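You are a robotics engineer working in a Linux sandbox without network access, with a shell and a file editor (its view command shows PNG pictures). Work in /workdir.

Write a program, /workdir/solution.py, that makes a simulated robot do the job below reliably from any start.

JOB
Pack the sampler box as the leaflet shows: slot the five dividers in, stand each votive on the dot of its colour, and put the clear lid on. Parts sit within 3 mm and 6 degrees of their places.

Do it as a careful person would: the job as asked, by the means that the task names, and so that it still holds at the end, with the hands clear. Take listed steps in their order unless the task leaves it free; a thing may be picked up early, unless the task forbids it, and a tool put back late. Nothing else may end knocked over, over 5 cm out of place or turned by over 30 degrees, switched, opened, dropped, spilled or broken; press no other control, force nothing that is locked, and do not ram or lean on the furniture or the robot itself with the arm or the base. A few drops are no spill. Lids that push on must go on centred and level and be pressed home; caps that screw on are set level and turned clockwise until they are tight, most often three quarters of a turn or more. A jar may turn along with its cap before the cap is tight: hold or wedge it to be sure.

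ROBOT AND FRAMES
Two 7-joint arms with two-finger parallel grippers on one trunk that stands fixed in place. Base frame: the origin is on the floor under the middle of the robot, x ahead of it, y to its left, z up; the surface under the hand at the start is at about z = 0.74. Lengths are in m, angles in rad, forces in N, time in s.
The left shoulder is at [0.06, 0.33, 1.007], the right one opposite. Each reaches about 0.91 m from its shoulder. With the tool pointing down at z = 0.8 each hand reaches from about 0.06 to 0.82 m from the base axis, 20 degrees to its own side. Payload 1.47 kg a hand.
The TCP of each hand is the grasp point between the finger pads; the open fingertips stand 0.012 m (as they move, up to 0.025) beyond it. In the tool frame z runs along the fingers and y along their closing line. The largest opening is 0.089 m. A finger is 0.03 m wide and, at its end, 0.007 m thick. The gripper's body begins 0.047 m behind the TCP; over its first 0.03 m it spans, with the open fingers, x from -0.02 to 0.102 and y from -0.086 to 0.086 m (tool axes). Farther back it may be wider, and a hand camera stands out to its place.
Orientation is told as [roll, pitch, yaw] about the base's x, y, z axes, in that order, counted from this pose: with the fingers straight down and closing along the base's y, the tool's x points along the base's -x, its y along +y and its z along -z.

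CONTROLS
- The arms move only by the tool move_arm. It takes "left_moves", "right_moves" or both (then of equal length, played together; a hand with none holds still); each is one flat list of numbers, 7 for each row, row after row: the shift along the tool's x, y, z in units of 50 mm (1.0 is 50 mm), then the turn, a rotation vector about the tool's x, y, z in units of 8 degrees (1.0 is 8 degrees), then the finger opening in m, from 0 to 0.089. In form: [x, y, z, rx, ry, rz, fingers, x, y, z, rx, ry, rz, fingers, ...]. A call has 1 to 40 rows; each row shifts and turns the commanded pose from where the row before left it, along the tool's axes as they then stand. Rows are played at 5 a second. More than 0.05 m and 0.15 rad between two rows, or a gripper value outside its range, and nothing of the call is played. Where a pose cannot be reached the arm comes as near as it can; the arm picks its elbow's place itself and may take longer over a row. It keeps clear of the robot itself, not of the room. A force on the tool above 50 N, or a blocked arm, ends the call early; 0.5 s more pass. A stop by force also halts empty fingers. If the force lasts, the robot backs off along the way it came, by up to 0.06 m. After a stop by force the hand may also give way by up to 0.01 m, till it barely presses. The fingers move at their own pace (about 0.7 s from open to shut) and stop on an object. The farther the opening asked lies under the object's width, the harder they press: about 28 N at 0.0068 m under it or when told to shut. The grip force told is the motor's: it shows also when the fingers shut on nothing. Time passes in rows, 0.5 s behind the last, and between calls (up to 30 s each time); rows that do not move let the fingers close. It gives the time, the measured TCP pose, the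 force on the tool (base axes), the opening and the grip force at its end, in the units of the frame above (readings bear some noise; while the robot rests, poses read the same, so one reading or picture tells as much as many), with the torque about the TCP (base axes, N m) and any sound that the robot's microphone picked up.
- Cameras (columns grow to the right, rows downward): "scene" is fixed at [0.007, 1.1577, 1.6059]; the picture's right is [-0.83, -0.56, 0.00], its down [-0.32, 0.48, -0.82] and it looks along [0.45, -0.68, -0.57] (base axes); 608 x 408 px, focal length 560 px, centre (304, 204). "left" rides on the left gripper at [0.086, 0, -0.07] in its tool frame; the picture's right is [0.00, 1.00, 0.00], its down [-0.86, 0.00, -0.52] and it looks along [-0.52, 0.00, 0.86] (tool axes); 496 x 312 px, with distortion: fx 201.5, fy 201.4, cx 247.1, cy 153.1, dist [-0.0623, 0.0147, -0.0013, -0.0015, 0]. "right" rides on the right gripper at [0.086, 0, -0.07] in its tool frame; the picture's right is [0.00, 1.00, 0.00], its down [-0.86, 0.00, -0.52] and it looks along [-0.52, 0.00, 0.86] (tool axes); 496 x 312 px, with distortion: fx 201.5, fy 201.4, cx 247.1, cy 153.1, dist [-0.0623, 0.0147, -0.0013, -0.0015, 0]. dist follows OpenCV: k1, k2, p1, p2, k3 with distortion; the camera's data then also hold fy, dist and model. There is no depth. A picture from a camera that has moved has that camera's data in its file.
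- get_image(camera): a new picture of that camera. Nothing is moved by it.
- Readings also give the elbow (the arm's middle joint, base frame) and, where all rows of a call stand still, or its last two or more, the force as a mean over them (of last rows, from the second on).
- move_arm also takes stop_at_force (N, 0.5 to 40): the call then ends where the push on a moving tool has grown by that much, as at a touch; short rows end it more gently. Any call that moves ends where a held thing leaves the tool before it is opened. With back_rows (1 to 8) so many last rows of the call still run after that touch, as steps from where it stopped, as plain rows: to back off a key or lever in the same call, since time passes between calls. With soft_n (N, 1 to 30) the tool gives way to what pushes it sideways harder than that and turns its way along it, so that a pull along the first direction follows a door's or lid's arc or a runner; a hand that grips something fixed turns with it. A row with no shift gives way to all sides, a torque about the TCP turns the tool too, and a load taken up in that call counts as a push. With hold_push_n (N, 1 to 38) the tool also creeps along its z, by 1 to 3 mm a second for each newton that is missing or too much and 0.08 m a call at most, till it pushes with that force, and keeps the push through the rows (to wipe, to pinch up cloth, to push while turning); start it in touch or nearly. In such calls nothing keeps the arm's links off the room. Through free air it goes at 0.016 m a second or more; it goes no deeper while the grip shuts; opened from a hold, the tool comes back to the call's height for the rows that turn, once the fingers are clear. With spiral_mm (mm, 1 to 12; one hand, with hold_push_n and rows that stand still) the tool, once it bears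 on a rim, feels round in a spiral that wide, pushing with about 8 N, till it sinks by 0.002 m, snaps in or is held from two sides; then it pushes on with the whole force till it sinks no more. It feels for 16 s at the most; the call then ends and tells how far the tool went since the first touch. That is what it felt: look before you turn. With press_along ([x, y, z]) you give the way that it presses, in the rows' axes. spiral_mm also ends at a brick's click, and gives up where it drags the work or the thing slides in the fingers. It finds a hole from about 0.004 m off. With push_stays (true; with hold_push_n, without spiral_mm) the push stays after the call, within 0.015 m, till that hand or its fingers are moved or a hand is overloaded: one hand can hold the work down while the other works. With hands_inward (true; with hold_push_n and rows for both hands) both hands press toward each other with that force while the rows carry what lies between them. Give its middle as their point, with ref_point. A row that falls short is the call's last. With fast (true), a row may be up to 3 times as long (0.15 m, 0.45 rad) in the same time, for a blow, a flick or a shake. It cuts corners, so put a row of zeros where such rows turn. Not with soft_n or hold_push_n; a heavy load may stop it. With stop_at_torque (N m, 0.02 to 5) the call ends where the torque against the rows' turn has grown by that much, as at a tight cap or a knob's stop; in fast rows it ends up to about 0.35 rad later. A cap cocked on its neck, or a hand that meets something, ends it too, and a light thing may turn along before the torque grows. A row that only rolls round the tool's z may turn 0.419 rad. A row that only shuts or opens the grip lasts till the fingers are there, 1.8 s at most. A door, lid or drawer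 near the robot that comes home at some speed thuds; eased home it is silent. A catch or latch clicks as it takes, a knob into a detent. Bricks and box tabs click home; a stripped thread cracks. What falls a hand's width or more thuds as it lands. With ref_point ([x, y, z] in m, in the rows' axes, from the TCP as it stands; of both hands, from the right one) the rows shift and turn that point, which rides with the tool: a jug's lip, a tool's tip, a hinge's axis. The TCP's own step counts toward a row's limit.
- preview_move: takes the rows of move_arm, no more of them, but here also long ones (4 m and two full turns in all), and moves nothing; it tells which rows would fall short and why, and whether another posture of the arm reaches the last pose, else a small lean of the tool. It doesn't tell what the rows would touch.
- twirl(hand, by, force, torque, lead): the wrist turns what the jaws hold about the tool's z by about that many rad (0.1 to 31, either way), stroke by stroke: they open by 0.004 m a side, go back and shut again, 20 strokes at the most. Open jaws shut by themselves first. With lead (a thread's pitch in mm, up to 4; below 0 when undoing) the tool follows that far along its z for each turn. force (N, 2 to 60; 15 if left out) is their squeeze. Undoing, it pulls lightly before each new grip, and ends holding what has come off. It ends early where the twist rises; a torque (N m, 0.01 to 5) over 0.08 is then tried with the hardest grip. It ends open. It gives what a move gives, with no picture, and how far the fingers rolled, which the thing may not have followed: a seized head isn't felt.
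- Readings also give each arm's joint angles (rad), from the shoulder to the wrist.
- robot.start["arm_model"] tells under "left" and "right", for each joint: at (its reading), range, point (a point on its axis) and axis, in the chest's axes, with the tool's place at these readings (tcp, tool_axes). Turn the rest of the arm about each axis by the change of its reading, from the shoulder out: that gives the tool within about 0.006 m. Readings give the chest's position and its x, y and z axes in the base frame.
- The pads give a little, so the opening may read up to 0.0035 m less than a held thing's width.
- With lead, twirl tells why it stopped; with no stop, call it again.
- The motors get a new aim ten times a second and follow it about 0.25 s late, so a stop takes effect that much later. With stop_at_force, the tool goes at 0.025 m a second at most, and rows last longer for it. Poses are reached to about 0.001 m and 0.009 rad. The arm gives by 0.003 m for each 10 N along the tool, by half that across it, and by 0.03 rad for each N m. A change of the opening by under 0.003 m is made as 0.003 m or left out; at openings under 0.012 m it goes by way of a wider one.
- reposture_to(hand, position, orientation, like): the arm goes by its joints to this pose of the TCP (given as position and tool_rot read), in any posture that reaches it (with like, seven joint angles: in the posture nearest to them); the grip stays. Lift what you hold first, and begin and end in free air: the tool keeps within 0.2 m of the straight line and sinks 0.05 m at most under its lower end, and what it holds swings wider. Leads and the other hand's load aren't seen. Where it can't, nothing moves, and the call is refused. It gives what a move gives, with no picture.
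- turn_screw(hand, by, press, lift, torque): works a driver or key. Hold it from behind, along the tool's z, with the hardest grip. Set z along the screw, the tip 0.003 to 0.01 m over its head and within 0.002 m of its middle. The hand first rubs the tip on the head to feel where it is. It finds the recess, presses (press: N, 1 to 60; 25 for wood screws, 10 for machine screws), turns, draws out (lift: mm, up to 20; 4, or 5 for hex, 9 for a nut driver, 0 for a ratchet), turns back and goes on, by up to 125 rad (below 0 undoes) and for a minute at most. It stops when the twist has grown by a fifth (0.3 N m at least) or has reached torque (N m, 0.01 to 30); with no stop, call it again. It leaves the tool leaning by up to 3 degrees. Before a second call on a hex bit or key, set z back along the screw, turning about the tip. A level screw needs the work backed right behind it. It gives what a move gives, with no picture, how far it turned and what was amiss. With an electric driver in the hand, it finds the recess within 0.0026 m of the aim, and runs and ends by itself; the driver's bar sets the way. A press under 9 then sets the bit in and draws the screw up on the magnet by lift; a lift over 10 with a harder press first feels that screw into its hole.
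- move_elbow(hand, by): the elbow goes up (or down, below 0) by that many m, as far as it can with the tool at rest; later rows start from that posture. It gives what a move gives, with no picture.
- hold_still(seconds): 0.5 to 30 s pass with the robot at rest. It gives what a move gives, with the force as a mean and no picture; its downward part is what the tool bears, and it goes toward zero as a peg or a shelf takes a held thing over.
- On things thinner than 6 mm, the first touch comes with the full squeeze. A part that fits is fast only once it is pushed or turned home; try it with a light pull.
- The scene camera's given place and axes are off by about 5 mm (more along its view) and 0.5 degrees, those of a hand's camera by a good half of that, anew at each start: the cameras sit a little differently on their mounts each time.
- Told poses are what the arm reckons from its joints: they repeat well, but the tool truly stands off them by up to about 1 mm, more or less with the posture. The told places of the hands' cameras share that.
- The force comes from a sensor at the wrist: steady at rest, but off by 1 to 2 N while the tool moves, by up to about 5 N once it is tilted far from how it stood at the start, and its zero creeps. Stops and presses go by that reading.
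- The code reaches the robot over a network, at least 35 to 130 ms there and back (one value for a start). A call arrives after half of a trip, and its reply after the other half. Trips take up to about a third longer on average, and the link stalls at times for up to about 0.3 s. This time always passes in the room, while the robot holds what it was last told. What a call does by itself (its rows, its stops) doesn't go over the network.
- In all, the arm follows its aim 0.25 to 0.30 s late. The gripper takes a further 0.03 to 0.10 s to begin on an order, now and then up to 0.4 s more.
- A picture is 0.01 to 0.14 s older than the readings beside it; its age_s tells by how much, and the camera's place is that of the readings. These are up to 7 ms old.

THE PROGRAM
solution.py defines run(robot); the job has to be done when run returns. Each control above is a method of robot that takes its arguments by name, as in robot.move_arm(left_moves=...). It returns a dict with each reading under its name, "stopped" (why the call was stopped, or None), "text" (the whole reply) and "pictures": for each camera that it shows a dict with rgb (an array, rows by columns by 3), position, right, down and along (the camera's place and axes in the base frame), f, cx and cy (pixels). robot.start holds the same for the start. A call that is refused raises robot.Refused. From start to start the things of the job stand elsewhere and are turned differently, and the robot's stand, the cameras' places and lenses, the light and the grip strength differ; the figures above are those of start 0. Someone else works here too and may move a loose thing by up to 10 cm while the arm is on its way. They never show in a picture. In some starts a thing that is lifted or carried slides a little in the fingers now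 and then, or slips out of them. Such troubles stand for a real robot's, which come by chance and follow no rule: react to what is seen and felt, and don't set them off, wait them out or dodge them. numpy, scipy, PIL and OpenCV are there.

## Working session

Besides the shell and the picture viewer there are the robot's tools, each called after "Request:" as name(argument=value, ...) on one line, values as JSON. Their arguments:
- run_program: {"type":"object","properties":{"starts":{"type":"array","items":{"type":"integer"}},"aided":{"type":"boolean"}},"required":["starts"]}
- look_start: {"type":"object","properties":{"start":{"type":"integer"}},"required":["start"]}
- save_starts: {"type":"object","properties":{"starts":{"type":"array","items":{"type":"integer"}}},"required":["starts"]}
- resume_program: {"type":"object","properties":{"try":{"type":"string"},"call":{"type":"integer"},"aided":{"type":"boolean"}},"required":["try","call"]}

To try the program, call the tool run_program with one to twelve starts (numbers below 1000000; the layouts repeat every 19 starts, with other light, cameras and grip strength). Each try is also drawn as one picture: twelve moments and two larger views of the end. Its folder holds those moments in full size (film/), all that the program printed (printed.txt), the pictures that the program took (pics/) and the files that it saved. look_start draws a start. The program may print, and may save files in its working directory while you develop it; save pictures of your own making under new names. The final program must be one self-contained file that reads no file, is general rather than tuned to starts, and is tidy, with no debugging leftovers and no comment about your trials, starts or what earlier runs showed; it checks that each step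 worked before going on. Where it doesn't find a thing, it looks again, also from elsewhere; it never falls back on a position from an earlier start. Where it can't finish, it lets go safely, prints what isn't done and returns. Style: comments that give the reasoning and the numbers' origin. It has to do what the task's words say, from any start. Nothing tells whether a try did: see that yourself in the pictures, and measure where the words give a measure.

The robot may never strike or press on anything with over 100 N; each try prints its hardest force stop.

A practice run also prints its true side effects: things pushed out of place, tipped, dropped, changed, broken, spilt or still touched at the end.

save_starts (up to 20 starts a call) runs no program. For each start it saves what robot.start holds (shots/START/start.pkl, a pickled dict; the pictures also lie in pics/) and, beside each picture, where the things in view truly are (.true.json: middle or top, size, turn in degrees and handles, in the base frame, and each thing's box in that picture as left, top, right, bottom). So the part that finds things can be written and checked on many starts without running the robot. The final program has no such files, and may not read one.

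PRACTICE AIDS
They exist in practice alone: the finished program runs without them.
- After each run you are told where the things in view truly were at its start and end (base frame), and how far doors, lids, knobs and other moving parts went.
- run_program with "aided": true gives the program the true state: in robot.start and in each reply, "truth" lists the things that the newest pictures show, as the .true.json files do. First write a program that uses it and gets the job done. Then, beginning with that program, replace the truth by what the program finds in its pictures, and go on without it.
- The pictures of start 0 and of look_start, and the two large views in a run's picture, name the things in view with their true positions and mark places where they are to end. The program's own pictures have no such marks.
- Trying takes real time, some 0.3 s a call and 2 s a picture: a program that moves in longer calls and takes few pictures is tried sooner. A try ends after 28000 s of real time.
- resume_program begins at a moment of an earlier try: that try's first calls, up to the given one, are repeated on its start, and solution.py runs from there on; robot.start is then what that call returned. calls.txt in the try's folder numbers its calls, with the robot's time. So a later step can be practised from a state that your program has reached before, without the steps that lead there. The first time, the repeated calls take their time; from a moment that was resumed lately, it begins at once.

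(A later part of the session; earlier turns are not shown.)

```bash
cd /workdir; ls runs/034_start109 | head -20; ls dev/*.py dev/*.sh | tr '\n' ' '; grep -h "^lid on\|^lid down\|^lid before" runs/034_start*/dbg.txt | cut -c1-170
```

```text
calls.txt
dbg.txt
film
film.png
log.pkl
pics
printed.txt
solution.py
dev/_r1.py dev/_r2.py dev/base.py dev/build.sh dev/core.py dev/dbg.py dev/ed.py dev/el.sh dev/exp1.py dev/exp2.py dev/exp3.py dev/exp4.py dev/fake.py dev/final.sh dev/lg.sh dev/lib.py dev/m1.py dev/m2.py dev/m3.py dev/r.sh dev/reg.py dev/sm.sh dev/t1.py dev/t2.py dev/t3.py dev/test_ddrop.py dev/test_dflat.py dev/test_drop.py dev/test_roam.py dev/test_topple.py dev/tile.py dev/unused.py dev/util.py dev/wk.py lid before (726.3 -386.6 798.1 | 0.00 0.17 78.24) sup 0.67 n 263 hold (0.0 0.0 30.1 | 180.00 0.00 -84.29)
lid down (0.6 1.0 -1.3 | 0.00 0.09 -0.01) [0.1, 0.1, -0.5] [-0.03, -0.09, 0.05]
lid on (-0.5 -0.6 0.4 | 0.14 0.09 -0.06) sup 0.84 n 330
lid before (825.5 -373.8 798.6 | 0.45 0.54 90.24) sup 0.85 n 299 hold (-8.1 0.0 33.7 | -156.61 5.55 -102.60)
lid down (0.6 -0.1 -1.0 | -0.15 0.42 -0.23) [-0.8, 0.6, 0.7] [-0.11, -0.09, -0.13]
lid on (0.0 0.1 1.2 | 0.20 0.38 0.05) sup 0.83 n 290
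lid before (727.7 -172.6 799.0 | 0.02 -0.00 89.91) sup 0.68 n 268 hold (0.0 0.0 30.1 | 180.00 0.00 -84.29)
lid down (0.6 -0.2 -0.9 | 0.19 0.06 0.11) [0.3, -0.2, -2.0] [0.05, 0.02, 0.0]
lid on (0.9 -0.4 0.9 | 0.11 0.25 0.11) sup 0.62 n 245
lid before (729.3 -324.3 797.8 | -0.18 0.23 88.21) sup 0.59 n 232 hold (0.0 0.0 30.1 | 180.00 0.00 -84.29)
lid down (1.1 -0.5 -1.4 | -0.15 -0.56 -0.20) [0.1, -0.3, -1.6] [-0.02, 0.0, 0.01]
lid on (0.1 0.0 0.9 | 0.01 0.34 -0.19) sup 0.69 n 271
lid before (776.2 -322.6 798.5 | 0.05 0.03 90.37) sup 0.80 n 305 hold (-2.3 0.0 31.9 | -172.04 -0.80 -84.29)
lid down (0.0 0.8 -1.3 | -0.07 0.19 0.10) [0.1, 0.3, -1.8] [-0.07, 0.0, 0.01]
lid on (-0.6 -0.4 0.9 | 0.22 0.16 -0.10) sup 0.93 n 356
lid before (729.7 -373.6 798.6 | 0.24 0.14 90.03) sup 0.57 n 225 hold (0.0 0.0 30.1 | 180.00 0.00 -84.29)
lid down (-1.2 0.3 -1.8 | 0.03 2.33 -0.02) [-0.2, -0.5, -1.9] [-0.03, -0.05, 0.03]
lid on (-0.3 0.8 1.5 | 0.26 0.46 0.05) sup 0.69 n 270
lid before (777.3 -423.1 798.4 | 0.16 0.02 90.42) sup 0.70 n 272 hold (-2.3 0.0 31.9 | -172.04 -0.80 -84.29)
lid down (0.4 0.2 -1.2 | -0.33 0.04 -0.06) [0.8, -0.2, -1.6] [0.09, 0.15, 0.01]
lid on (-0.3 -0.4 0.9 | 0.22 0.10 -0.07) sup 0.94 n 365
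lid before (778.3 -173.2 798.3 | 0.33 -0.09 90.04) sup 0.83 n 314 hold (-5.0 0.0 33.2 | -164.08 -1.63 -84.29)
lid down (0.5 -0.4 -0.9 | -0.04 0.05 -0.10) [0.5, -0.6, -0.8] [0.18, 0.05, 0.11]
lid on (0.3 -0.7 1.5 | 0.11 0.53 -0.04) sup 0.81 n 305
```

```bash
cd /workdir/dev; cat parts/40_votive.py parts/45_lid.py
```

```text
# -------------------------------------------------------------- seeing the votives
class Votive:
    """A votive's colour, its middle, and its axis, which points to the wick."""

    def __init__(self, colour, middle, axis=UP):
        self.colour, self.middle, self.axis = colour, np.array(middle, float), np.array(axis, float)
        self.sure = False         # whether a close look has shown it so

    def moved(self, pose):
        return Votive(self.colour, pose @ self.middle, pose.R @ self.axis)

    def shifted(self, by):
        return self.moved(Pose(by))

    @property
    def frame(self):
        return Pose(self.middle, axes_along(self.axis))

    @property
    def top(self):
        return self.middle + self.axis * VOTIVE_HIGH / 2

    @property
    def foot(self):
        return self.middle - self.axis * VOTIVE_HIGH / 2

    @property
    def upright(self):
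        return self.axis[2] > np.cos(0.2)

    def rings(self, count, levels):
        """Points round its side, on rings from the foot to the top."""
        circle = ring(count) @ self.frame.R.T
        return line_between(self.foot + FOOT_RADIUS * circle, self.top + VOTIVE_RADIUS * circle,
                            np.linspace(0, 1, levels)[:, None, None]).reshape(-1, 3)

    def hull(self):
        return self.rings(16, 2)

    def cloud(self):
        return np.r_[self.rings(40, 6), [self.top + WICK * self.axis]]

    def edges(self, view):
        return cone_edges(view, self.foot, self.top, FOOT_RADIUS, VOTIVE_RADIUS, self.colour)

    def top_edges(self, count, inside=None):
        """The rim of its top when it stands, halfway round the bevel."""
        circle = ring(count)
        return Edges(self.top - BEVEL / 2 * UP + (VOTIVE_RADIUS - 0.7 * BEVEL) * circle,
                     np.cross(UP, circle), circle, inside)


def nearest_votive(votives, colour, place, within):
    near = [votive for votive in votives
            if votive.colour == colour and np.linalg.norm((votive.middle - place)[:2]) < within]
    return min(near, key=lambda votive: np.linalg.norm(votive.middle - place), default=None)


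def in_front(view, votive, others):
    """The view without those of the other votives that could hide this one."""
    distance = np.linalg.norm(votive.middle - view.camera.p)
    return view.without([other.hull() for other in others
                         if 0.025 < np.linalg.norm(other.middle - votive.middle) < 0.2
                         and np.linalg.norm(other.middle - view.camera.p) < distance])


def fit_votive(views, guess, spread, error=0.008):
    """Fit a votive's place and axis; spread is for x, y, z and two angles of tilt."""
    axes = axes_along(guess.axis)

    def votive(x):
        return Votive(guess.colour, guess.middle + x[:3], unit(axes @ [x[3], x[4], 1.0]))

    nearest = min(np.linalg.norm(view.camera.p - guess.middle) for view in views)
    reach = max(error * views[0].focal[0] / nearest, 2.0)
    fit = Fit(views, lambda x, view: votive(x).edges(view), np.zeros(5), spread,
              [*np.geomspace(reach, 2.0, 4)])
    return votive(fit.x), fit


def fit_top(views, guess):
    """Fit the rim of a standing votive's top, which is all that shows of it in the box."""
    fit = Fit(views, lambda x, _: [guess.shifted(np.r_[x, 0.0]).top_edges(40)],
              np.zeros(2), [0.004, 0.004], (5, 3, 2, 2))
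    return guess.shifted(np.r_[fit.x, 0.0]), fit


STANDING = [0.01, 0.01, 0.004, 1e-6, 1e-6]
TOPPLED = [0.01, 0.01, 0.008, 0.5, 0.5]
KNOWN_LEVEL = [0.003, 0.003, 0.0002, 0.005, 0.005]
KNOWN_TILT = [0.004, 0.004, 0.0005, 0.01, 0.01]


def wick_shows(view, votive):
    """Whether a line sticks out of the top. A wick stands out by 20 grey levels or more, grain by 7."""
    to_eye = unit(view.camera.p - votive.top)
    across = np.arange(-10, 11)[:, None] * 0.0005 * unit(np.cross(to_eye, votive.axis))
    pixels = view.project(votive.top + np.linspace(0.002, 0.006, 5)[:, None, None] * votive.axis + across)
    colours = view.sample(view.rgb, pixels, cv2.INTER_CUBIC).mean(0)
    ridge = np.sum((colours[6:-6] - colours[:-12]) * (colours[6:-6] - colours[12:]), axis=1)
    return to_eye @ votive.axis > -0.15 and view.sees(pixels).all() and ridge.max() > 14 ** 2


def colour_middle(views, guess):
    """The place near the guess that lies most in the middle of its colour in all the views."""
    places = guess.middle + np.array(list(itertools.product(np.arange(-0.024, 0.025, 0.002), repeat=3)))
    merit = 0.0
    for view in views:
        mask = view.masks["bright"] if guess.colour == "white" else view.lax_masks[guess.colour]
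        blur = 0.8 * VOTIVE_RADIUS * view.focal[0] / np.linalg.norm(view.camera.p - guess.middle)
        merit += view.sample(cv2.GaussianBlur(mask * view.clear, (0, 0), blur), view.project(places))
    return places[merit.argmax()]


def fit_any_votive(views, guess):
    """The best fit of a votive near this one, standing or toppled in any direction."""
    def best_of(middles, axes, error):
        tries = [fit_votive(views, Votive(guess.colour, middle, axis),
                            STANDING if abs(axis[2]) == 1 else TOPPLED, error)
                 for middle, axis in itertools.product(middles, axes)]
        return max(tries, key=lambda pair: pair[1].support + 0.1 * (abs(pair[0].axis[2]) > 0.9999)
                   + 0.2 * any(wick_shows(view, pair[0]) for view in views))

    # A toppled votive lies flat or leans on something: 70 degrees is near enough to both.
    votive, fit = best_of([guess.middle, colour_middle(views, guess)],
                          [UP, guess.axis, *unit(ring(8) + 0.36 * UP)], 0.008)
    # Its wick and its taper tell its top from its foot.
    for error in (0.012, 0.004):
        votive, fit = best_of([votive.middle], [UP, -UP, votive.axis, -votive.axis], error)
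    return votive, fit


def colour_patches(view, chart, mask):
    """How well a votive's patch of this mask fits at each place (0 to about 0.6).

    Whether it stands or lies, a votive fills a disc 29 mm above the table. Taking off
    the wider surroundings leaves no peak on a large sheet.
    """
    share = view.sample(view.masks[mask] * view.clear, view.project(chart.points(TABLE + 0.029)))
    return (cv2.GaussianBlur(share, (0, 0), 0.010 / chart.step)
            - cv2.GaussianBlur(share, (0, 0), 0.030 / chart.step))


def white_tops(view, chart):
    """The share of a top's rim that is sharp and lighter within; shadows are soft."""
    pixels = view.project(chart.points(TABLE + 0.054))
    light = np.log(view.sample(view.balanced[..., 2].copy(), pixels) + 0.05)
    white = view.sample(view.masks["white"] * view.clear, pixels)
    within, beyond = VOTIVE_RADIUS - 0.0035, VOTIVE_RADIUS + 0.0025
    share = sum(np.clip(10 * (chart.shifted(light, within * out) - chart.shifted(light, beyond * out)), -1, 1)
                * chart.shifted(white, within * out) for out in ring(20)) / 20
    return cv2.GaussianBlur(share, (0, 0), 0.002 / chart.step)


def votive_hints(view, chart, toppled_white):
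    """Standing votives at the places where there seem to be any, the likeliest first."""
    merits = [(colour, colour_patches(view, chart, colour) / 0.27) for colour in PAINTS]
    merits.append(("white", white_tops(view, chart) / 0.72))
    if toppled_white:
        merits.append(("white", colour_patches(view, chart, "bright") / 0.4))
    hints = []
    for colour, merit in merits:
        peaks = (merit > 1) & (merit == ndimage.maximum_filter(merit, round(0.04 / chart.step)))
        hints += [(merit[i, j], Votive(colour, [*chart.xy[i, j], TABLE + 0.029]))
                  for i, j in np.argwhere(peaks)]
    return [votive for _, votive in sorted(hints, key=lambda hint: -hint[0])]


# ---------------------------------------------------- seeing the leaflet and the lid
def find_leaflet(views):
    """The middle of the leaflet's lower edge, with x pointing into it, or None."""
    chart = Chart([0.55, -0.5], [1.1, 0.6], 0.003)
    rise = seen_by = 0
    for view in views:
        pixels = view.project(chart.points(TABLE))
        light = np.log(view.sample(view.balanced.min(2), pixels) + 0.05)
        seen = cv2.erode(np.float32(view.sees(pixels)), np.ones((9, 1)), borderValue=0)
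        # Paper is paler than the table. The lightest of the ground before a point is
        # taken, since a printed line is no step.
        ground = np.max([np.roll(light, rows, 0) for rows in (1, 2, 3)], axis=0)
        paper = np.roll(view.sample(view.saturation, pixels) < 0.12, -1, 0)
        rise += np.float32(np.clip((np.roll(light, -1, 0) - ground) / 0.2, 0, 1) * paper * seen)
        seen_by += seen
    rise /= np.maximum(seen_by, 1)
    best, foot = 0.45, None       # the share of the edge that must show
    for yaw in np.radians(np.arange(-20, 20.5, 1.0)):
        along = np.linspace(-0.5, 0.5, 57)[:, None] * LEAFLET_WIDE * heading(yaw + np.pi / 2)
        score = sum(chart.shifted(rise, by) for by in along) / len(along)
        if score.max() > best:
            best = score.max()
            foot = flat_pose(*chart.xy[np.unravel_index(score.argmax(), score.shape)], yaw, TABLE)
    return foot


def leaflet_cloud(foot):
    """Points on the wedge that bears the leaflet: its sloping face and its two sides."""
    half = LEAFLET_WIDE / 2 + 0.004
    across, up = (grid.ravel() for grid in np.meshgrid(np.linspace(-half, half, 61),
                                                       np.linspace(0, LEAFLET_HIGH, 43)))
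    face = np.c_[up * np.cos(LEAFLET_SLOPE), across, up * np.sin(LEAFLET_SLOPE)]
    sides = [face[np.abs(across) == half] * [1, 1, share] for share in np.linspace(0, 0.9, 10)]
    return foot @ np.concatenate([face, *sides])


def lid_hull(lid):
    """lid is the middle of the top face, with x along the lid."""
    return lid @ block_corners([*-BASE_HALF, -LID_HIGH], [*BASE_HALF, 0.0])


def knob_hull(lid):
    return lid @ block_corners([-KNOB_RADIUS, -KNOB_RADIUS, 0.0], [KNOB_RADIUS, KNOB_RADIUS, KNOB_HIGH])


def lid_edges(lid):
    """The top face's edges. The clear plastic adds only about 6 grey levels of blue."""
    return rectangle_edges(lid, BASE_HALF, 100, faint=True)


def knob_edges(lid, view):
    return cone_edges(view, lid @ (KNOB_NECK * UP), lid @ (KNOB_HIGH * UP), KNOB_RADIUS, KNOB_RADIUS)


def fit_lid(views, lid, spread, reaches=(3, 2, 2), pivot=None):
    """Fit the lid; spread is for shifts along and turns about the pivot's axes (or its own)."""
    pivot = pivot or lid

    def moved(x):
        return pivot.nudged(x) @ pivot.inverse() @ lid

    fit = Fit(views, lambda x, view: lid_edges(moved(x)) + knob_edges(moved(x), view),
              np.zeros(6), spread, reaches)
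    return moved(fit.x), fit


def fit_held_lid(view, hold):
    """Between the pads the knob can only slide and turn in their plane, or spin a little."""
    pads = view.tool @ Pose(PADS)

    def fitted(slide, tilt):
        lid = pads.nudged([0, 0, slide, 0, tilt, 0]) @ pads.inverse() @ view.tool @ hold
        return fit_lid([view], lid, [0.001, 0.0001, 0.0005, 0.001, 0.005, 0.01], pivot=pads)

    as_taken = fitted(0.0, 0.0)
    if as_taken[1].support > 0.65:
        return as_taken
    slid = max((fitted(slide, tilt) for slide in np.arange(7) * 0.0015
                for tilt in np.radians(np.arange(-6, 7))), key=lambda pair: pair[1].support)
    return slid if slid[1].support > as_taken[1].support + 0.1 else as_taken


def knob_hints(view, chart, z):
    """Points at height z where a knob's brass head shows; the likeliest first."""
    brass = view.sample(view.masks["brass"] * view.clear, view.project(chart.points(z)))
    brass = cv2.morphologyEx(brass, cv2.MORPH_CLOSE, np.ones((9, 9)))       # fills a highlight
    merit = (cv2.GaussianBlur(brass, (0, 0), 0.006 / chart.step)
             - 2 * cv2.GaussianBlur(brass, (0, 0), 0.02 / chart.step))
    peaks = np.argwhere((merit > 0.25) & (merit == ndimage.maximum_filter(merit, round(0.04 / chart.step))))
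    return [np.r_[chart.xy[i, j], z] for i, j in sorted(peaks, key=lambda peak: -merit[tuple(peak)])]


def crossing(views, points):
    """The point nearest to each camera's line of sight to its point, and how far they miss it."""
    rays = [unit(point - view.camera.p) for view, point in zip(views, points)]
    across = np.concatenate([np.eye(3) - np.outer(ray, ray) for ray in rays])
    offsets = np.concatenate([part @ point for part, point in zip(np.split(across, len(rays)), points)])
    point = np.linalg.lstsq(across, offsets, rcond=None)[0]
    return point, np.linalg.norm(across @ point - offsets)


def search_lid(views, head, most_tilt):
    """Fit the knob's head near this point, then try the outline round it at every turn and tilt."""
    hang = Pose(-HEAD_HEIGHT * UP)
    head = Fit(views, lambda x, view: knob_edges(Pose(x) @ hang, view), head, [0.004] * 3, (6, 4, 3, 2)).x
    blues = [cv2.GaussianBlur(view.rgb[..., 2], (0, 0), 0.6) for view in views]
    strips = np.array([edges.points + np.linspace(-0.003, 0.003, 5)[:, None, None] * edges.outward
                       for edges in lid_edges(Pose())])

    def score(lid):
        total = 0
        for view, blue in zip(views, blues):
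            pixels = view.project(lid @ strips)
            light = ndimage.uniform_filter1d(view.sample(blue, pixels), 15, axis=2)
            step = np.max(light[:, :-2] - light[:, 2:], axis=1)
            # Steps much stronger than the plastic's belong to other things.
            total += np.sum((step > 2.5) & (step < 25) & view.sees(pixels[:, 2]))
        return total

    # Steps of 1.5 and 3 degrees keep the outline within the strips.
    steps = np.arange(-8, 9) * np.radians(3)
    tilts = [turn([a, b, 0.0]) for a in steps for b in steps if np.hypot(a, b) <= most_tilt]
    yaws = np.radians(np.arange(0, 180, 1.5))
    lids = [Pose(head, tilt @ turn_z(yaw)) @ hang for tilt in tilts for yaw in yaws]
    fits = [fit_lid(views, lid, [0.002, 0.002, 0.002, 0.02, 0.02, 0.02], (4, 3, 2, 2))
            for lid in sorted(lids, key=score)[-5:]]
    return max(fits, key=lambda pair: pair[1].support)
```

Request:
run_program(starts=[120,121,122,123,124,125,126,127,129,130,131,132], aided=true)

```text
start 120: the program ran to its end; ended at 794 s after 402 calls; force stops 0; side effects: none; picture: runs/035_start120/film.png
truly, at the start (base frame, m): sampler box middle [0.626, 0.035, 0.757], turned -94.0 degrees; long divider middle [0.67, -0.228, 0.762], turned -90.0 degrees; long divider middle [0.639, -0.228, 0.762], turned -90.0 degrees; short divider middle [0.608, -0.228, 0.762], turned -90.0 degrees; short divider middle [0.577, -0.228, 0.762], turned -90.0 degrees; short divider middle [0.546, -0.227, 0.762], turned -90.0 degrees; votive middle [0.626, 0.37, 0.773], turned -90.0 degrees; votive middle [0.693, 0.236, 0.773], turned -90.0 degrees; votive middle [0.559, 0.303, 0.773], turned -90.0 degrees; votive middle [0.693, 0.37, 0.773],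 turned -90.0 degrees; votive middle [0.779, 0.24, 0.773], turned -116.0 degrees; votive middle [0.626, 0.303, 0.773], turned -90.0 degrees; votive middle [0.817, 0.474, 0.765], turned 143.0 degrees; votive middle [0.559, 0.236, 0.773], turned -90.0 degrees; votive middle [0.693, 0.303, 0.773], turned -90.0 degrees; votive middle [0.559, 0.37, 0.773], turned -90.0 degrees
truly, at the end (base frame, m): sampler box middle [0.626, 0.035, 0.757], turned -93.0 degrees; long divider middle [0.6, 0.036, 0.761], turned 87.0 degrees; long divider middle [0.652, 0.033, 0.761], turned 87.0 degrees; short divider middle [0.629, 0.086, 0.761], turned -3.0 degrees; short divider middle [0.626, 0.035, 0.761], turned -4.0 degrees; short divider middle [0.623, -0.018, 0.761], turned -3.0 degrees; votive middle [0.57, -0.041, 0.772], turned -126.0 degrees; votive middle [0.68, 0.057, 0.772], turned -156.0 degrees; votive middle [0.677, 0.004, 0.772], turned -141.0 degrees; votive middle [0.579, 0.114, 0.772], turned -141.0 degrees; votive middle [0.631, 0.112, 0.772], turned -152.0 degrees; votive middle [0.625, 0.008, 0.772], turned -138.0 degrees; votive middle [0.628, 0.06, 0.772], turned 82.0 degrees; votive middle [0.622, -0.044, 0.772], turned -111.0 degrees; votive middle [0.674, -0.047, 0.772], turned -120.0 degrees; votive middle [0.575, 0.063, 0.772], turned -144.0 degrees
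The box is packed and closed.

start 121: the program ran to its end; ended at 920 s after 426 calls; force stops 0; side effects: none; picture: runs/035_start121/film.png
truly, at the start (base frame, m): sampler box middle [0.584, 0.034, 0.757], turned -176.0 degrees; long divider middle [0.669, -0.223, 0.762], turned -90.0 degrees; long divider middle [0.638, -0.223, 0.762], turned -90.0 degrees; short divider middle [0.607, -0.223, 0.762], turned -90.0 degrees; short divider middle [0.576, -0.223, 0.762], turned -90.0 degrees; short divider middle [0.545, -0.223, 0.762], turned -90.0 degrees; votive middle [0.627, 0.37, 0.773], turned -90.0 degrees; votive middle [0.694, 0.236, 0.773], turned -90.0 degrees; votive middle [0.56, 0.303, 0.773], turned -90.0 degrees; votive middle [0.694, 0.37, 0.773], turned -90.0 degrees; votive middle [0.818, 0.232, 0.769], turned 0.0 degrees; votive middle [0.627, 0.303, 0.773], turned -90.0 degrees; votive middle [0.793, 0.327, 0.773], turned 38.0 degrees; votive middle [0.56, 0.236, 0.773], turned -90.0 degrees; votive middle [0.694, 0.303, 0.773], turned -90.0 degrees; votive middle [0.56, 0.37, 0.773], turned -90.0 degrees
truly, at the end (base frame, m): sampler box middle [0.584, 0.034, 0.757], turned -176.0 degrees; long divider middle [0.582, 0.06, 0.761], turned 4.0 degrees; long divider middle [0.586, 0.008, 0.761], turned 4.0 degrees; short divider middle [0.636, 0.038, 0.761], turned -86.0 degrees; short divider middle [0.585, 0.034, 0.761], turned 94.0 degrees; short divider middle [0.533, 0.03, 0.761], turned 94.0 degrees; votive middle [0.666, -0.013, 0.772], turned -117.0 degrees; votive middle [0.555, 0.083, 0.772], turned -32.0 degrees; votive middle [0.562, -0.021, 0.772], turned -111.0 degrees; votive middle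 [0.659, 0.09, 0.772], turned -72.0 degrees; votive middle [0.662, 0.039, 0.772], turned -72.0 degrees; votive middle [0.558, 0.031, 0.772], turned -12.0 degrees; votive middle [0.61, 0.034, 0.772], turned -92.0 degrees; votive middle [0.507, 0.028, 0.772], turned -123.0 degrees; votive middle [0.51, -0.024, 0.772], turned -114.0 degrees; votive middle [0.607, 0.086, 0.772], turned -11.0 degrees
slot in divider 5: the right arm: stopped in row 6 (right hand): the held thing left the tool; the commanded pose is now the measured one
The box is packed and closed.

start 122: the program ran to its end; ended at 797 s after 386 calls; force stops 0; side effects: none; picture: runs/035_start122/film.png
truly, at the start (base frame, m): sampler box middle [0.555, -0.045, 0.757], turned -79.0 degrees; long divider middle [0.619, -0.323, 0.762], turned -90.0 degrees; long divider middle [0.588, -0.323, 0.762], turned -90.0 degrees; short divider middle [0.557, -0.323, 0.762], turned -90.0 degrees; short divider middle [0.526, -0.323, 0.762], turned -90.0 degrees; short divider middle [0.495, -0.323, 0.762], turned -90.0 degrees; votive middle [0.577, 0.27, 0.773], turned -90.0 degrees; votive middle [0.646, 0.126, 0.773], turned 96.0 degrees; votive middle [0.51, 0.203, 0.773], turned -90.0 degrees; votive middle [0.644, 0.27, 0.773], turned -90.0 degrees; votive middle [0.711, 0.136, 0.773], turned -90.0 degrees; votive middle [0.577, 0.203, 0.773], turned -90.0 degrees; votive middle [0.74, 0.296, 0.773], turned -81.0 degrees; votive middle [0.51, 0.136, 0.773], turned -90.0 degrees; votive middle [0.644, 0.203, 0.773], turned -90.0 degrees; votive middle [0.51, 0.27, 0.773], turned -90.0 degrees
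truly, at the end (base frame, m): sampler box middle [0.556, -0.044, 0.757], turned -79.0 degrees; long divider middle [0.53, -0.049, 0.761], turned 101.0 degrees; long divider middle [0.581, -0.039, 0.761], turned 101.0 degrees; short divider middle [0.547, 0.007, 0.761], turned 11.0 degrees; short divider middle [0.556, -0.044, 0.761], turned 11.0 degrees; short divider middle [0.566, -0.095, 0.761], turned 11.0 degrees; votive middle [0.519, -0.131, 0.772], turned -114.0 degrees; votive middle [0.602, -0.009, 0.772], turned 78.0 degrees; votive middle [0.612, -0.06, 0.772], turned -115.0 degrees; votive middle [0.49, 0.022, 0.772], turned -116.0 degrees; votive middle [0.541, 0.032, 0.772], turned -113.0 degrees; votive middle [0.56, -0.071, 0.772], turned -111.0 degrees; votive middle [0.551, -0.018, 0.772], turned -131.0 degrees; votive middle [0.57, -0.121, 0.772], turned -96.0 degrees; votive middle [0.621, -0.112, 0.772], turned -144.0 degrees; votive middle [0.5, -0.029, 0.772], turned 157.0 degrees
stand votive 8 (purple) on its dot: the fingers did not find the part
The box is packed and closed.

start 123: the program ran to its end; ended at 847 s after 433 calls; force stops 0; side effects: none; picture: runs/035_start123/film.png
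truly, at the start (base frame, m): sampler box middle [0.58, -0.055, 0.757], turned 163.0 degrees; long divider middle [0.62, -0.364, 0.762], turned -102.0 degrees; long divider middle [0.589, -0.357, 0.762], turned -102.0 degrees; short divider middle [0.559, -0.351, 0.762], turned -102.0 degrees; short divider middle [0.529, -0.344, 0.762], turned -102.0 degrees; short divider middle [0.498, -0.338, 0.762], turned -102.0 degrees; votive middle [0.576, 0.27, 0.773], turned -90.0 degrees; votive middle [0.697, 0.348, 0.765], turned 74.0 degrees; votive middle [0.509, 0.203, 0.773], turned -90.0 degrees; votive middle [0.643, 0.27, 0.773], turned -90.0 degrees; votive middle [0.71, 0.136, 0.773], turned -90.0 degrees; votive middle [0.576, 0.203, 0.773], turned -90.0 degrees; votive middle [0.857, 0.299, 0.765], turned 168.0 degrees; votive middle [0.509, 0.136, 0.773], turned -90.0 degrees; votive middle [0.643, 0.203, 0.773], turned -90.0 degrees; votive middle [0.509, 0.27, 0.773], turned -90.0 degrees
truly, at the end (base frame, m): sampler box middle [0.58, -0.055, 0.757], turned 164.0 degrees; long divider middle [0.573, -0.08, 0.761], turned -16.0 degrees; long divider middle [0.587, -0.031, 0.761], turned -16.0 degrees; short divider middle [0.53, -0.041, 0.761], turned 74.0 degrees; short divider middle [0.58, -0.056, 0.761], turned 74.0 degrees; short divider middle [0.63, -0.07, 0.761], turned 74.0 degrees; votive middle [0.519, 0.016, 0.772], turned -116.0 degrees; votive middle [0.591, -0.113, 0.772], turned 8.0 degrees; votive middle [0.619, -0.013, 0.772], turned -93.0 degrees; votive middle [0.491, -0.084, 0.772], turned -143.0 degrees; votive middle [0.654, -0.079, 0.772], turned -150.0 degrees; votive middle [0.604, -0.064, 0.772], turned -139.0 degrees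; votive middle [0.554, -0.049, 0.772], turned 102.0 degrees; votive middle [0.504, -0.034, 0.772], turned -126.0 degrees; votive middle [0.669, -0.028, 0.772], turned -102.0 degrees; votive middle [0.54, -0.098, 0.772], turned -144.0 degrees
slot in divider 5: the divider is no longer where it was
stand votive 3 (yellow) on its dot: the fingers did not find the part
The box is packed and closed.

start 124: the program ran to its end; ended at 832 s after 417 calls; force stops 0; side effects: none; picture: runs/035_start124/film.png
truly, at the start (base frame, m): sampler box middle [0.522, -0.132, 0.757], turned 3.0 degrees; long divider middle [0.619, -0.373, 0.762], turned -90.0 degrees; long divider middle [0.588, -0.373, 0.762], turned -90.0 degrees; short divider middle [0.557, -0.373, 0.762], turned -90.0 degrees; short divider middle [0.526, -0.373, 0.762], turned -90.0 degrees; short divider middle [0.495, -0.373, 0.762], turned -90.0 degrees; votive middle [0.576, 0.22, 0.773], turned -90.0 degrees; votive middle [0.643, 0.086, 0.773], turned -90.0 degrees; votive middle [0.509, 0.153, 0.773], turned -90.0 degrees; votive middle [0.643, 0.22, 0.773], turned -90.0 degrees; votive middle [0.701, 0.068, 0.773], turned 90.0 degrees; votive middle [0.576, 0.153, 0.773], turned -90.0 degrees; votive middle [0.87, 0.295, 0.765], turned 122.0 degrees; votive middle [0.509, 0.086, 0.773], turned -90.0 degrees; votive middle [0.643, 0.153, 0.773], turned -90.0 degrees; votive middle [0.509, 0.22, 0.773], turned -90.0 degrees
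truly, at the end (base frame, m): sampler box middle [0.523, -0.131, 0.757], turned 3.0 degrees; long divider middle [0.522, -0.105, 0.761], turned 2.0 degrees; long divider middle [0.524, -0.157, 0.761], turned 2.0 degrees; short divider middle [0.575, -0.129, 0.761], turned -87.0 degrees; short divider middle [0.523, -0.131, 0.761], turned -87.0 degrees; short divider middle [0.471, -0.133, 0.761], turned -88.0 degrees; votive middle [0.443, -0.083, 0.772], turned -132.0 degrees; votive middle [0.552, -0.182, 0.772], turned -63.0 degrees; votive middle [0.5, -0.185, 0.772], turned -106.0 degrees; votive middle [0.599, -0.077, 0.772], turned -72.0 degrees; votive middle [0.6, -0.128, 0.772], turned 138.0 degrees; votive middle [0.497, -0.134, 0.772], turned -9.0 degrees; votive middle [0.548, -0.131, 0.772], turned 158.0 degrees; votive middle [0.445, -0.135, 0.772], turned -107.0 degrees; votive middle [0.447, -0.186, 0.772], turned -126.0 degrees; votive middle [0.547, -0.079, 0.772], turned -30.0 degrees
The box is packed and closed.

start 125: the program ran to its end; ended at 811 s after 407 calls; force stops 0; side effects: none; picture: runs/035_start125/film.png
truly, at the start (base frame, m): sampler box middle [0.558, -0.056, 0.757], turned -90.0 degrees; long divider middle [0.619, -0.323, 0.762], turned -90.0 degrees; long divider middle [0.588, -0.323, 0.762], turned -90.0 degrees; short divider middle [0.557, -0.323, 0.762], turned -90.0 degrees; short divider middle [0.526, -0.323, 0.762], turned -90.0 degrees; short divider middle [0.495, -0.323, 0.762], turned -90.0 degrees; votive middle [0.576, 0.27, 0.773], turned -90.0 degrees; votive middle [0.658, 0.344, 0.765], turned -76.0 degrees; votive middle [0.509, 0.203, 0.773], turned -90.0 degrees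; votive middle [0.643, 0.27, 0.773], turned -90.0 degrees; votive middle [0.71, 0.136, 0.773], turned -90.0 degrees; votive middle [0.576, 0.203, 0.773], turned -90.0 degrees; votive middle [0.805, 0.355, 0.765], turned -18.0 degrees; votive middle [0.509, 0.136, 0.773], turned -90.0 degrees; votive middle [0.643, 0.203, 0.773], turned -90.0 degrees; votive middle [0.509, 0.27, 0.773], turned -90.0 degrees
truly, at the end (base frame, m): sampler box middle [0.558, -0.056, 0.757], turned -89.0 degrees; long divider middle [0.533, -0.056, 0.761], turned -89.0 degrees; long divider middle [0.585, -0.056, 0.761], turned -89.0 degrees; short divider middle [0.558, -0.004, 0.761], turned 0.0 degrees; short divider middle [0.559, -0.057, 0.761], turned 1.0 degrees; short divider middle [0.559, -0.109, 0.761], turned 1.0 degrees; votive middle [0.508, -0.134, 0.772], turned -115.0 degrees; votive middle [0.507, -0.082, 0.772], turned -7.0 degrees; votive middle [0.611, -0.081, 0.772], turned -57.0 degrees; votive middle [0.506, 0.022, 0.772], turned -35.0 degrees; votive middle [0.557, 0.023, 0.772], turned -27.0 degrees; votive middle [0.558, -0.082, 0.772], turned -27.0 degrees; votive middle [0.559, -0.03, 0.772], turned 28.0 degrees; votive middle [0.56, -0.134, 0.772], turned -105.0 degrees; votive middle [0.612, -0.134, 0.772], turned -84.0 degrees; votive middle [0.506, -0.031, 0.772], turned -128.0 degrees
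stand votive 9 (red) on its dot: the fingers did not find the part
The box is packed and closed.

start 126: the program ran to its end; ended at 830 s after 394 calls; force stops 0; side effects: none; picture: runs/035_start126/film.png
truly, at the start (base frame, m): sampler box middle [0.596, -0.088, 0.757], turned -10.0 degrees; long divider middle [0.669, -0.373, 0.762], turned -90.0 degrees; long divider middle [0.638, -0.373, 0.762], turned -90.0 degrees; short divider middle [0.607, -0.373, 0.762], turned -90.0 degrees; short divider middle [0.576, -0.373, 0.762], turned -90.0 degrees; short divider middle [0.545, -0.373, 0.762], turned -90.0 degrees; votive middle [0.626, 0.22, 0.773], turned -90.0 degrees; votive middle [0.732, 0.073, 0.773], turned 5.0 degrees; votive middle [0.559, 0.153, 0.773], turned -90.0 degrees; votive middle [0.693, 0.22, 0.773], turned -90.0 degrees; votive middle [0.877, 0.268, 0.765], turned 13.0 degrees; votive middle [0.626, 0.153, 0.773], turned -90.0 degrees; votive middle [0.769, 0.335, 0.765], turned 81.0 degrees; votive middle [0.559, 0.086, 0.773], turned -90.0 degrees; votive middle [0.693, 0.153, 0.773], turned -90.0 degrees; votive middle [0.559, 0.22, 0.773], turned -90.0 degrees
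truly, at the end (base frame, m): sampler box middle [0.596, -0.088, 0.757], turned -10.0 degrees; long divider middle [0.591, -0.114, 0.761], turned -10.0 degrees; long divider middle [0.6, -0.063, 0.761], turned -10.0 degrees; short divider middle [0.545, -0.08, 0.761], turned 80.0 degrees; short divider middle [0.596, -0.089, 0.761], turned 80.0 degrees; short divider middle [0.647, -0.098, 0.761], turned 80.0 degrees; votive middle [0.529, -0.025, 0.772], turned -117.0 degrees; votive middle [0.614, -0.145, 0.772], turned -31.0 degrees; votive middle [0.63, -0.043, 0.772], turned -109.0 degrees; votive middle [0.511, -0.127, 0.772], turned 136.0 degrees; votive middle [0.52, -0.076, 0.772], turned 70.0 degrees; votive middle [0.623, -0.094, 0.772], turned -130.0 degrees; votive middle [0.571, -0.085, 0.772], turned 24.0 degrees; votive middle [0.673, -0.102, 0.772], turned -90.0 degrees; votive middle [0.682, -0.052, 0.772], turned -84.0 degrees; votive middle [0.562, -0.136, 0.772], turned -43.0 degrees
The box is packed and closed.

start 127: the program ran to its end; ended at 794 s after 389 calls; force stops 0; side effects: none; picture: runs/035_start127/film.png
truly, at the start (base frame, m): sampler box middle [0.497, 0.058, 0.757], turned 163.0 degrees; long divider middle [0.619, -0.223, 0.762], turned -90.0 degrees; long divider middle [0.588, -0.223, 0.762], turned -90.0 degrees; short divider middle [0.557, -0.223, 0.762], turned -90.0 degrees; short divider middle [0.526, -0.223, 0.762], turned -90.0 degrees; short divider middle [0.495, -0.223, 0.762], turned -90.0 degrees; votive middle [0.577, 0.37, 0.773], turned -90.0 degrees; votive middle [0.644, 0.236, 0.773], turned -90.0 degrees; votive middle [0.51, 0.303, 0.773], turned -90.0 degrees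; votive middle [0.644, 0.37, 0.773], turned -90.0 degrees; votive middle [0.726, 0.22, 0.773], turned 131.0 degrees; votive middle [0.577, 0.303, 0.773], turned -90.0 degrees; votive middle [0.654, 0.455, 0.765], turned 70.0 degrees; votive middle [0.51, 0.236, 0.773], turned -90.0 degrees; votive middle [0.644, 0.303, 0.773], turned -90.0 degrees; votive middle [0.51, 0.37, 0.773], turned -90.0 degrees
truly, at the end (base frame, m): sampler box middle [0.496, 0.058, 0.757], turned 163.0 degrees; long divider middle [0.489, 0.033, 0.761], turned -17.0 degrees; long divider middle [0.504, 0.083, 0.761], turned -17.0 degrees; short divider middle [0.447, 0.073, 0.761], turned 73.0 degrees; short divider middle [0.496, 0.058, 0.761], turned 73.0 degrees; short divider middle [0.546, 0.043, 0.761], turned 73.0 degrees; votive middle [0.437, 0.13, 0.772], turned -45.0 degrees; votive middle [0.506, 0.001, 0.772], turned -50.0 degrees; votive middle [0.537, 0.099, 0.772], turned -98.0 degrees; votive middle [0.408, 0.031, 0.772], turned 111.0 degrees; votive middle [0.423, 0.079, 0.772], turned 80.0 degrees; votive middle [0.522, 0.05, 0.772], turned -60.0 degrees; votive middle [0.472, 0.064, 0.772], turned -2.0 degrees; votive middle [0.572, 0.034, 0.772], turned -144.0 degrees; votive middle [0.586, 0.085, 0.772], turned -86.0 degrees; votive middle [0.456, 0.015, 0.772], turned -66.0 degrees
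stand votive 1 (blue) on its dot: the fingers did not find the part
The box is packed and closed.

start 129: the program ran to its end; ended at 801 s after 401 calls; force stops 0; side effects: none; picture: runs/035_start129/film.png
truly, at the start (base frame, m): sampler box middle [0.552, -0.137, 0.757], turned 177.0 degrees; long divider middle [0.669, -0.423, 0.762], turned -90.0 degrees; long divider middle [0.638, -0.423, 0.762], turned -90.0 degrees; short divider middle [0.607, -0.423, 0.762], turned -90.0 degrees; short divider middle [0.576, -0.423, 0.762], turned -90.0 degrees; short divider middle [0.545, -0.423, 0.762], turned -90.0 degrees; votive middle [0.626, 0.17, 0.773], turned -90.0 degrees; votive middle [0.693, 0.036, 0.773], turned -90.0 degrees; votive middle [0.559, 0.103, 0.773], turned -90.0 degrees; votive middle [0.693, 0.17, 0.773], turned -90.0 degrees; votive middle [0.76, 0.057, 0.773], turned 54.0 degrees; votive middle [0.626, 0.103, 0.773], turned -90.0 degrees; votive middle [0.666, 0.29, 0.765], turned 32.0 degrees; votive middle [0.559, 0.036, 0.773], turned -90.0 degrees; votive middle [0.693, 0.103, 0.773], turned -90.0 degrees; votive middle [0.559, 0.17, 0.773], turned -90.0 degrees
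truly, at the end (base frame, m): sampler box middle [0.552, -0.137, 0.757], turned 177.0 degrees; long divider middle [0.55, -0.163, 0.761], turned -3.0 degrees; long divider middle [0.553, -0.111, 0.761], turned -3.0 degrees; short divider middle [0.5, -0.134, 0.761], turned -93.0 degrees; short divider middle [0.552, -0.137, 0.761], turned -93.0 degrees; short divider middle [0.603, -0.14, 0.761], turned -93.0 degrees; votive middle [0.477, -0.081, 0.772], turned -121.0 degrees; votive middle [0.529, -0.085, 0.772], turned -63.0 degrees; votive middle [0.58, -0.087, 0.772], turned -99.0 degrees; votive middle [0.47, -0.185, 0.772], turned -33.0 degrees; votive middle [0.473, -0.133, 0.772], turned 117.0 degrees; votive middle [0.577, -0.14, 0.772], turned 156.0 degrees; votive middle [0.525, -0.136, 0.772], turned -13.0 degrees; votive middle [0.629, -0.143, 0.772], turned -116.0 degrees; votive middle [0.632, -0.09, 0.772], turned -81.0 degrees; votive middle [0.523, -0.187, 0.772], turned -24.0 degrees
The box is packed and closed.

start 130: the program ran to its end; ended at 950 s after 464 calls; force stops 0; side effects: none; picture: runs/035_start130/film.png
truly, at the start (base frame, m): sampler box middle [0.639, -0.119, 0.757], turned 174.0 degrees; long divider middle [0.669, -0.373, 0.762], turned -90.0 degrees; long divider middle [0.638, -0.373, 0.762], turned -90.0 degrees; short divider middle [0.607, -0.373, 0.762], turned -90.0 degrees; short divider middle [0.576, -0.373, 0.762], turned -90.0 degrees; short divider middle [0.545, -0.373, 0.762], turned -90.0 degrees; votive middle [0.618, 0.221, 0.773], turned -89.0 degrees; votive middle [0.736, 0.067, 0.773], turned -41.0 degrees; votive middle [0.553, 0.153, 0.773], turned -89.0 degrees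; votive middle [0.685, 0.223, 0.773], turned -89.0 degrees; votive middle [0.687, 0.335, 0.765], turned -65.0 degrees; votive middle [0.62, 0.154, 0.773], turned -89.0 degrees; votive middle [0.766, 0.309, 0.765], turned 139.0 degrees; votive middle [0.554, 0.086, 0.773], turned -89.0 degrees; votive middle [0.687, 0.156, 0.773], turned -89.0 degrees; votive middle [0.551, 0.22, 0.773], turned -89.0 degrees
truly, at the end (base frame, m): sampler box middle [0.638, -0.119, 0.757], turned 175.0 degrees; long divider middle [0.636, -0.145, 0.761], turned -5.0 degrees; long divider middle [0.641, -0.094, 0.761], turned -5.0 degrees; short divider middle [0.586, -0.115, 0.761], turned -95.0 degrees; short divider middle [0.638, -0.119, 0.761], turned -95.0 degrees; short divider middle [0.69, -0.124, 0.761], turned -95.0 degrees; votive middle [0.567, -0.062, 0.772], turned -115.0 degrees; votive middle [0.66, -0.174, 0.772], turned -32.0 degrees; votive middle [0.67, -0.072, 0.772], turned -73.0 degrees; votive middle [0.556, -0.165, 0.772], turned -40.0 degrees; votive middle [0.562, -0.114, 0.772], turned -124.0 degrees; votive middle [0.664, -0.123, 0.772], turned -86.0 degrees; votive middle [0.612, -0.119, 0.772], turned 85.0 degrees; votive middle [0.716, -0.127, 0.772], turned -82.0 degrees; votive middle [0.722, -0.077, 0.772], turned -92.0 degrees; votive middle [0.608, -0.169, 0.772], turned -95.0 degrees
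stand votive 8 (purple) on its dot: the fingers did not find the part
The box is packed and closed.

start 131: the program ran to its end; ended at 904 s after 449 calls; force stops 0; side effects: none; picture: runs/035_start131/film.png
truly, at the start (base frame, m): sampler box middle [0.656, -0.037, 0.757], turned 167.0 degrees; long divider middle [0.67, -0.325, 0.762], turned -86.0 degrees; long divider middle [0.639, -0.327, 0.762], turned -86.0 degrees; short divider middle [0.608, -0.33, 0.762], turned -86.0 degrees; short divider middle [0.577, -0.332, 0.762], turned -86.0 degrees; short divider middle [0.546, -0.334, 0.762], turned -86.0 degrees; votive middle [0.626, 0.27, 0.773], turned -90.0 degrees; votive middle [0.693, 0.136, 0.773], turned -90.0 degrees; votive middle [0.559, 0.203, 0.773], turned -90.0 degrees; votive middle [0.693, 0.27, 0.773], turned -90.0 degrees; votive middle [0.76, 0.136, 0.773], turned -90.0 degrees; votive middle [0.626, 0.203, 0.773], turned -90.0 degrees; votive middle [0.818, 0.35, 0.765], turned -109.0 degrees; votive middle [0.559, 0.136, 0.773], turned -90.0 degrees; votive middle [0.693, 0.203, 0.773], turned -90.0 degrees; votive middle [0.559, 0.27, 0.773], turned -90.0 degrees
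truly, at the end (base frame, m): sampler box middle [0.658, -0.036, 0.757], turned 166.0 degrees; long divider middle [0.652, -0.061, 0.761], turned -14.0 degrees; long divider middle [0.664, -0.011, 0.761], turned -13.0 degrees; short divider middle [0.608, -0.023, 0.761], turned 76.0 degrees; short divider middle [0.658, -0.036, 0.761], turned 77.0 degrees; short divider middle [0.709, -0.048, 0.761], turned 77.0 degrees; votive middle [0.595, 0.034, 0.772], turned -111.0 degrees; votive middle [0.671, -0.092, 0.772], turned -95.0 degrees; votive middle [0.696, 0.009, 0.772], turned -90.0 degrees; votive middle [0.57, -0.067, 0.772], turned -50.0 degrees; votive middle [0.583, -0.018, 0.772], turned 156.0 degrees; votive middle [0.685, -0.041, 0.772], turned -102.0 degrees; votive middle [0.634, -0.03, 0.772], turned -79.0 degrees; votive middle [0.735, -0.053, 0.772], turned -68.0 degrees; votive middle [0.746, -0.003, 0.772], turned -116.0 degrees; votive middle [0.621, -0.079, 0.772], turned -50.0 degrees
stand votive 1 (blue) on its dot: the fingers did not find the part
The box is packed and closed.

start 132: the program ran to its end; ended at 529 s after 333 calls; force stops 0; side effects: none; picture: runs/035_start132/film.png
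truly, at the start (base frame, m): sampler box middle [0.656, -0.057, 0.757], turned 174.0 degrees; long divider middle [0.669, -0.323, 0.762], turned -90.0 degrees; long divider middle [0.638, -0.323, 0.762], turned -90.0 degrees; short divider middle [0.607, -0.323, 0.762], turned -90.0 degrees; short divider middle [0.576, -0.323, 0.762], turned -90.0 degrees; short divider middle [0.545, -0.323, 0.762], turned -90.0 degrees; votive middle [0.626, 0.27, 0.773], turned -90.0 degrees; votive middle [0.693, 0.136, 0.773], turned -90.0 degrees; votive middle [0.559, 0.203, 0.773], turned -90.0 degrees; votive middle [0.693, 0.27, 0.773], turned -90.0 degrees; votive middle [0.856, 0.316, 0.765], turned 62.0 degrees; votive middle [0.626, 0.203, 0.773], turned -90.0 degrees; votive middle [0.788, 0.142, 0.773], turned -4.0 degrees; votive middle [0.559, 0.136, 0.773], turned -90.0 degrees; votive middle [0.693, 0.203, 0.773], turned -90.0 degrees; votive middle [0.559, 0.27, 0.773], turned -90.0 degrees
truly, at the end (base frame, m): sampler box middle [0.654, -0.057, 0.757], turned 174.0 degrees; long divider middle [0.651, -0.083, 0.761], turned -6.0 degrees; long divider middle [0.656, -0.032, 0.761], turned -6.0 degrees; short divider middle [0.604, -0.322, 0.762], turned -90.0 degrees; short divider middle [0.573, -0.321, 0.762], turned -90.0 degrees; short divider middle [0.542, -0.319, 0.762], turned -90.0 degrees; votive middle [0.626, 0.27, 0.773], turned -90.0 degrees; votive middle [0.693, 0.136, 0.773], turned -90.0 degrees; votive middle [0.559, 0.203, 0.773], turned -90.0 degrees; votive middle [0.693, 0.27, 0.773], turned -90.0 degrees; votive middle [0.856, 0.316, 0.765], turned 62.0 degrees; votive middle [0.626, 0.203, 0.773], turned -90.0 degrees;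 votive middle [0.788, 0.142, 0.773], turned -4.0 degrees; votive middle [0.559, 0.136, 0.773], turned -90.0 degrees; votive middle [0.693, 0.203, 0.773], turned -90.0 degrees; votive middle [0.559, 0.27, 0.773], turned -90.0 degrees
slot in divider 3: the divider did not go home
slot in divider 3: the divider did not go home
slot in divider 3: the divider did not go home
slot in divider 3: the right arm: stopped in row 7 (right hand): the held thing left the tool; the commanded pose is now the measured one
slot in divider 3: the divider did not go home
slot in divider 3: the divider did not go home
slot in divider 3: the divider did not go home
slot in divider 3: the divider did not go home
slot in divider 3: the divider did not go home
slot in divider 3: the divider did not go home
slot in divider 3: the divider did not go home
slot in divider 3: the divider did not go home
Not finished: could not slot in divider 3. Dividers in: 2 of 5; votives on their dots: 0 of 12; lid not on.
```

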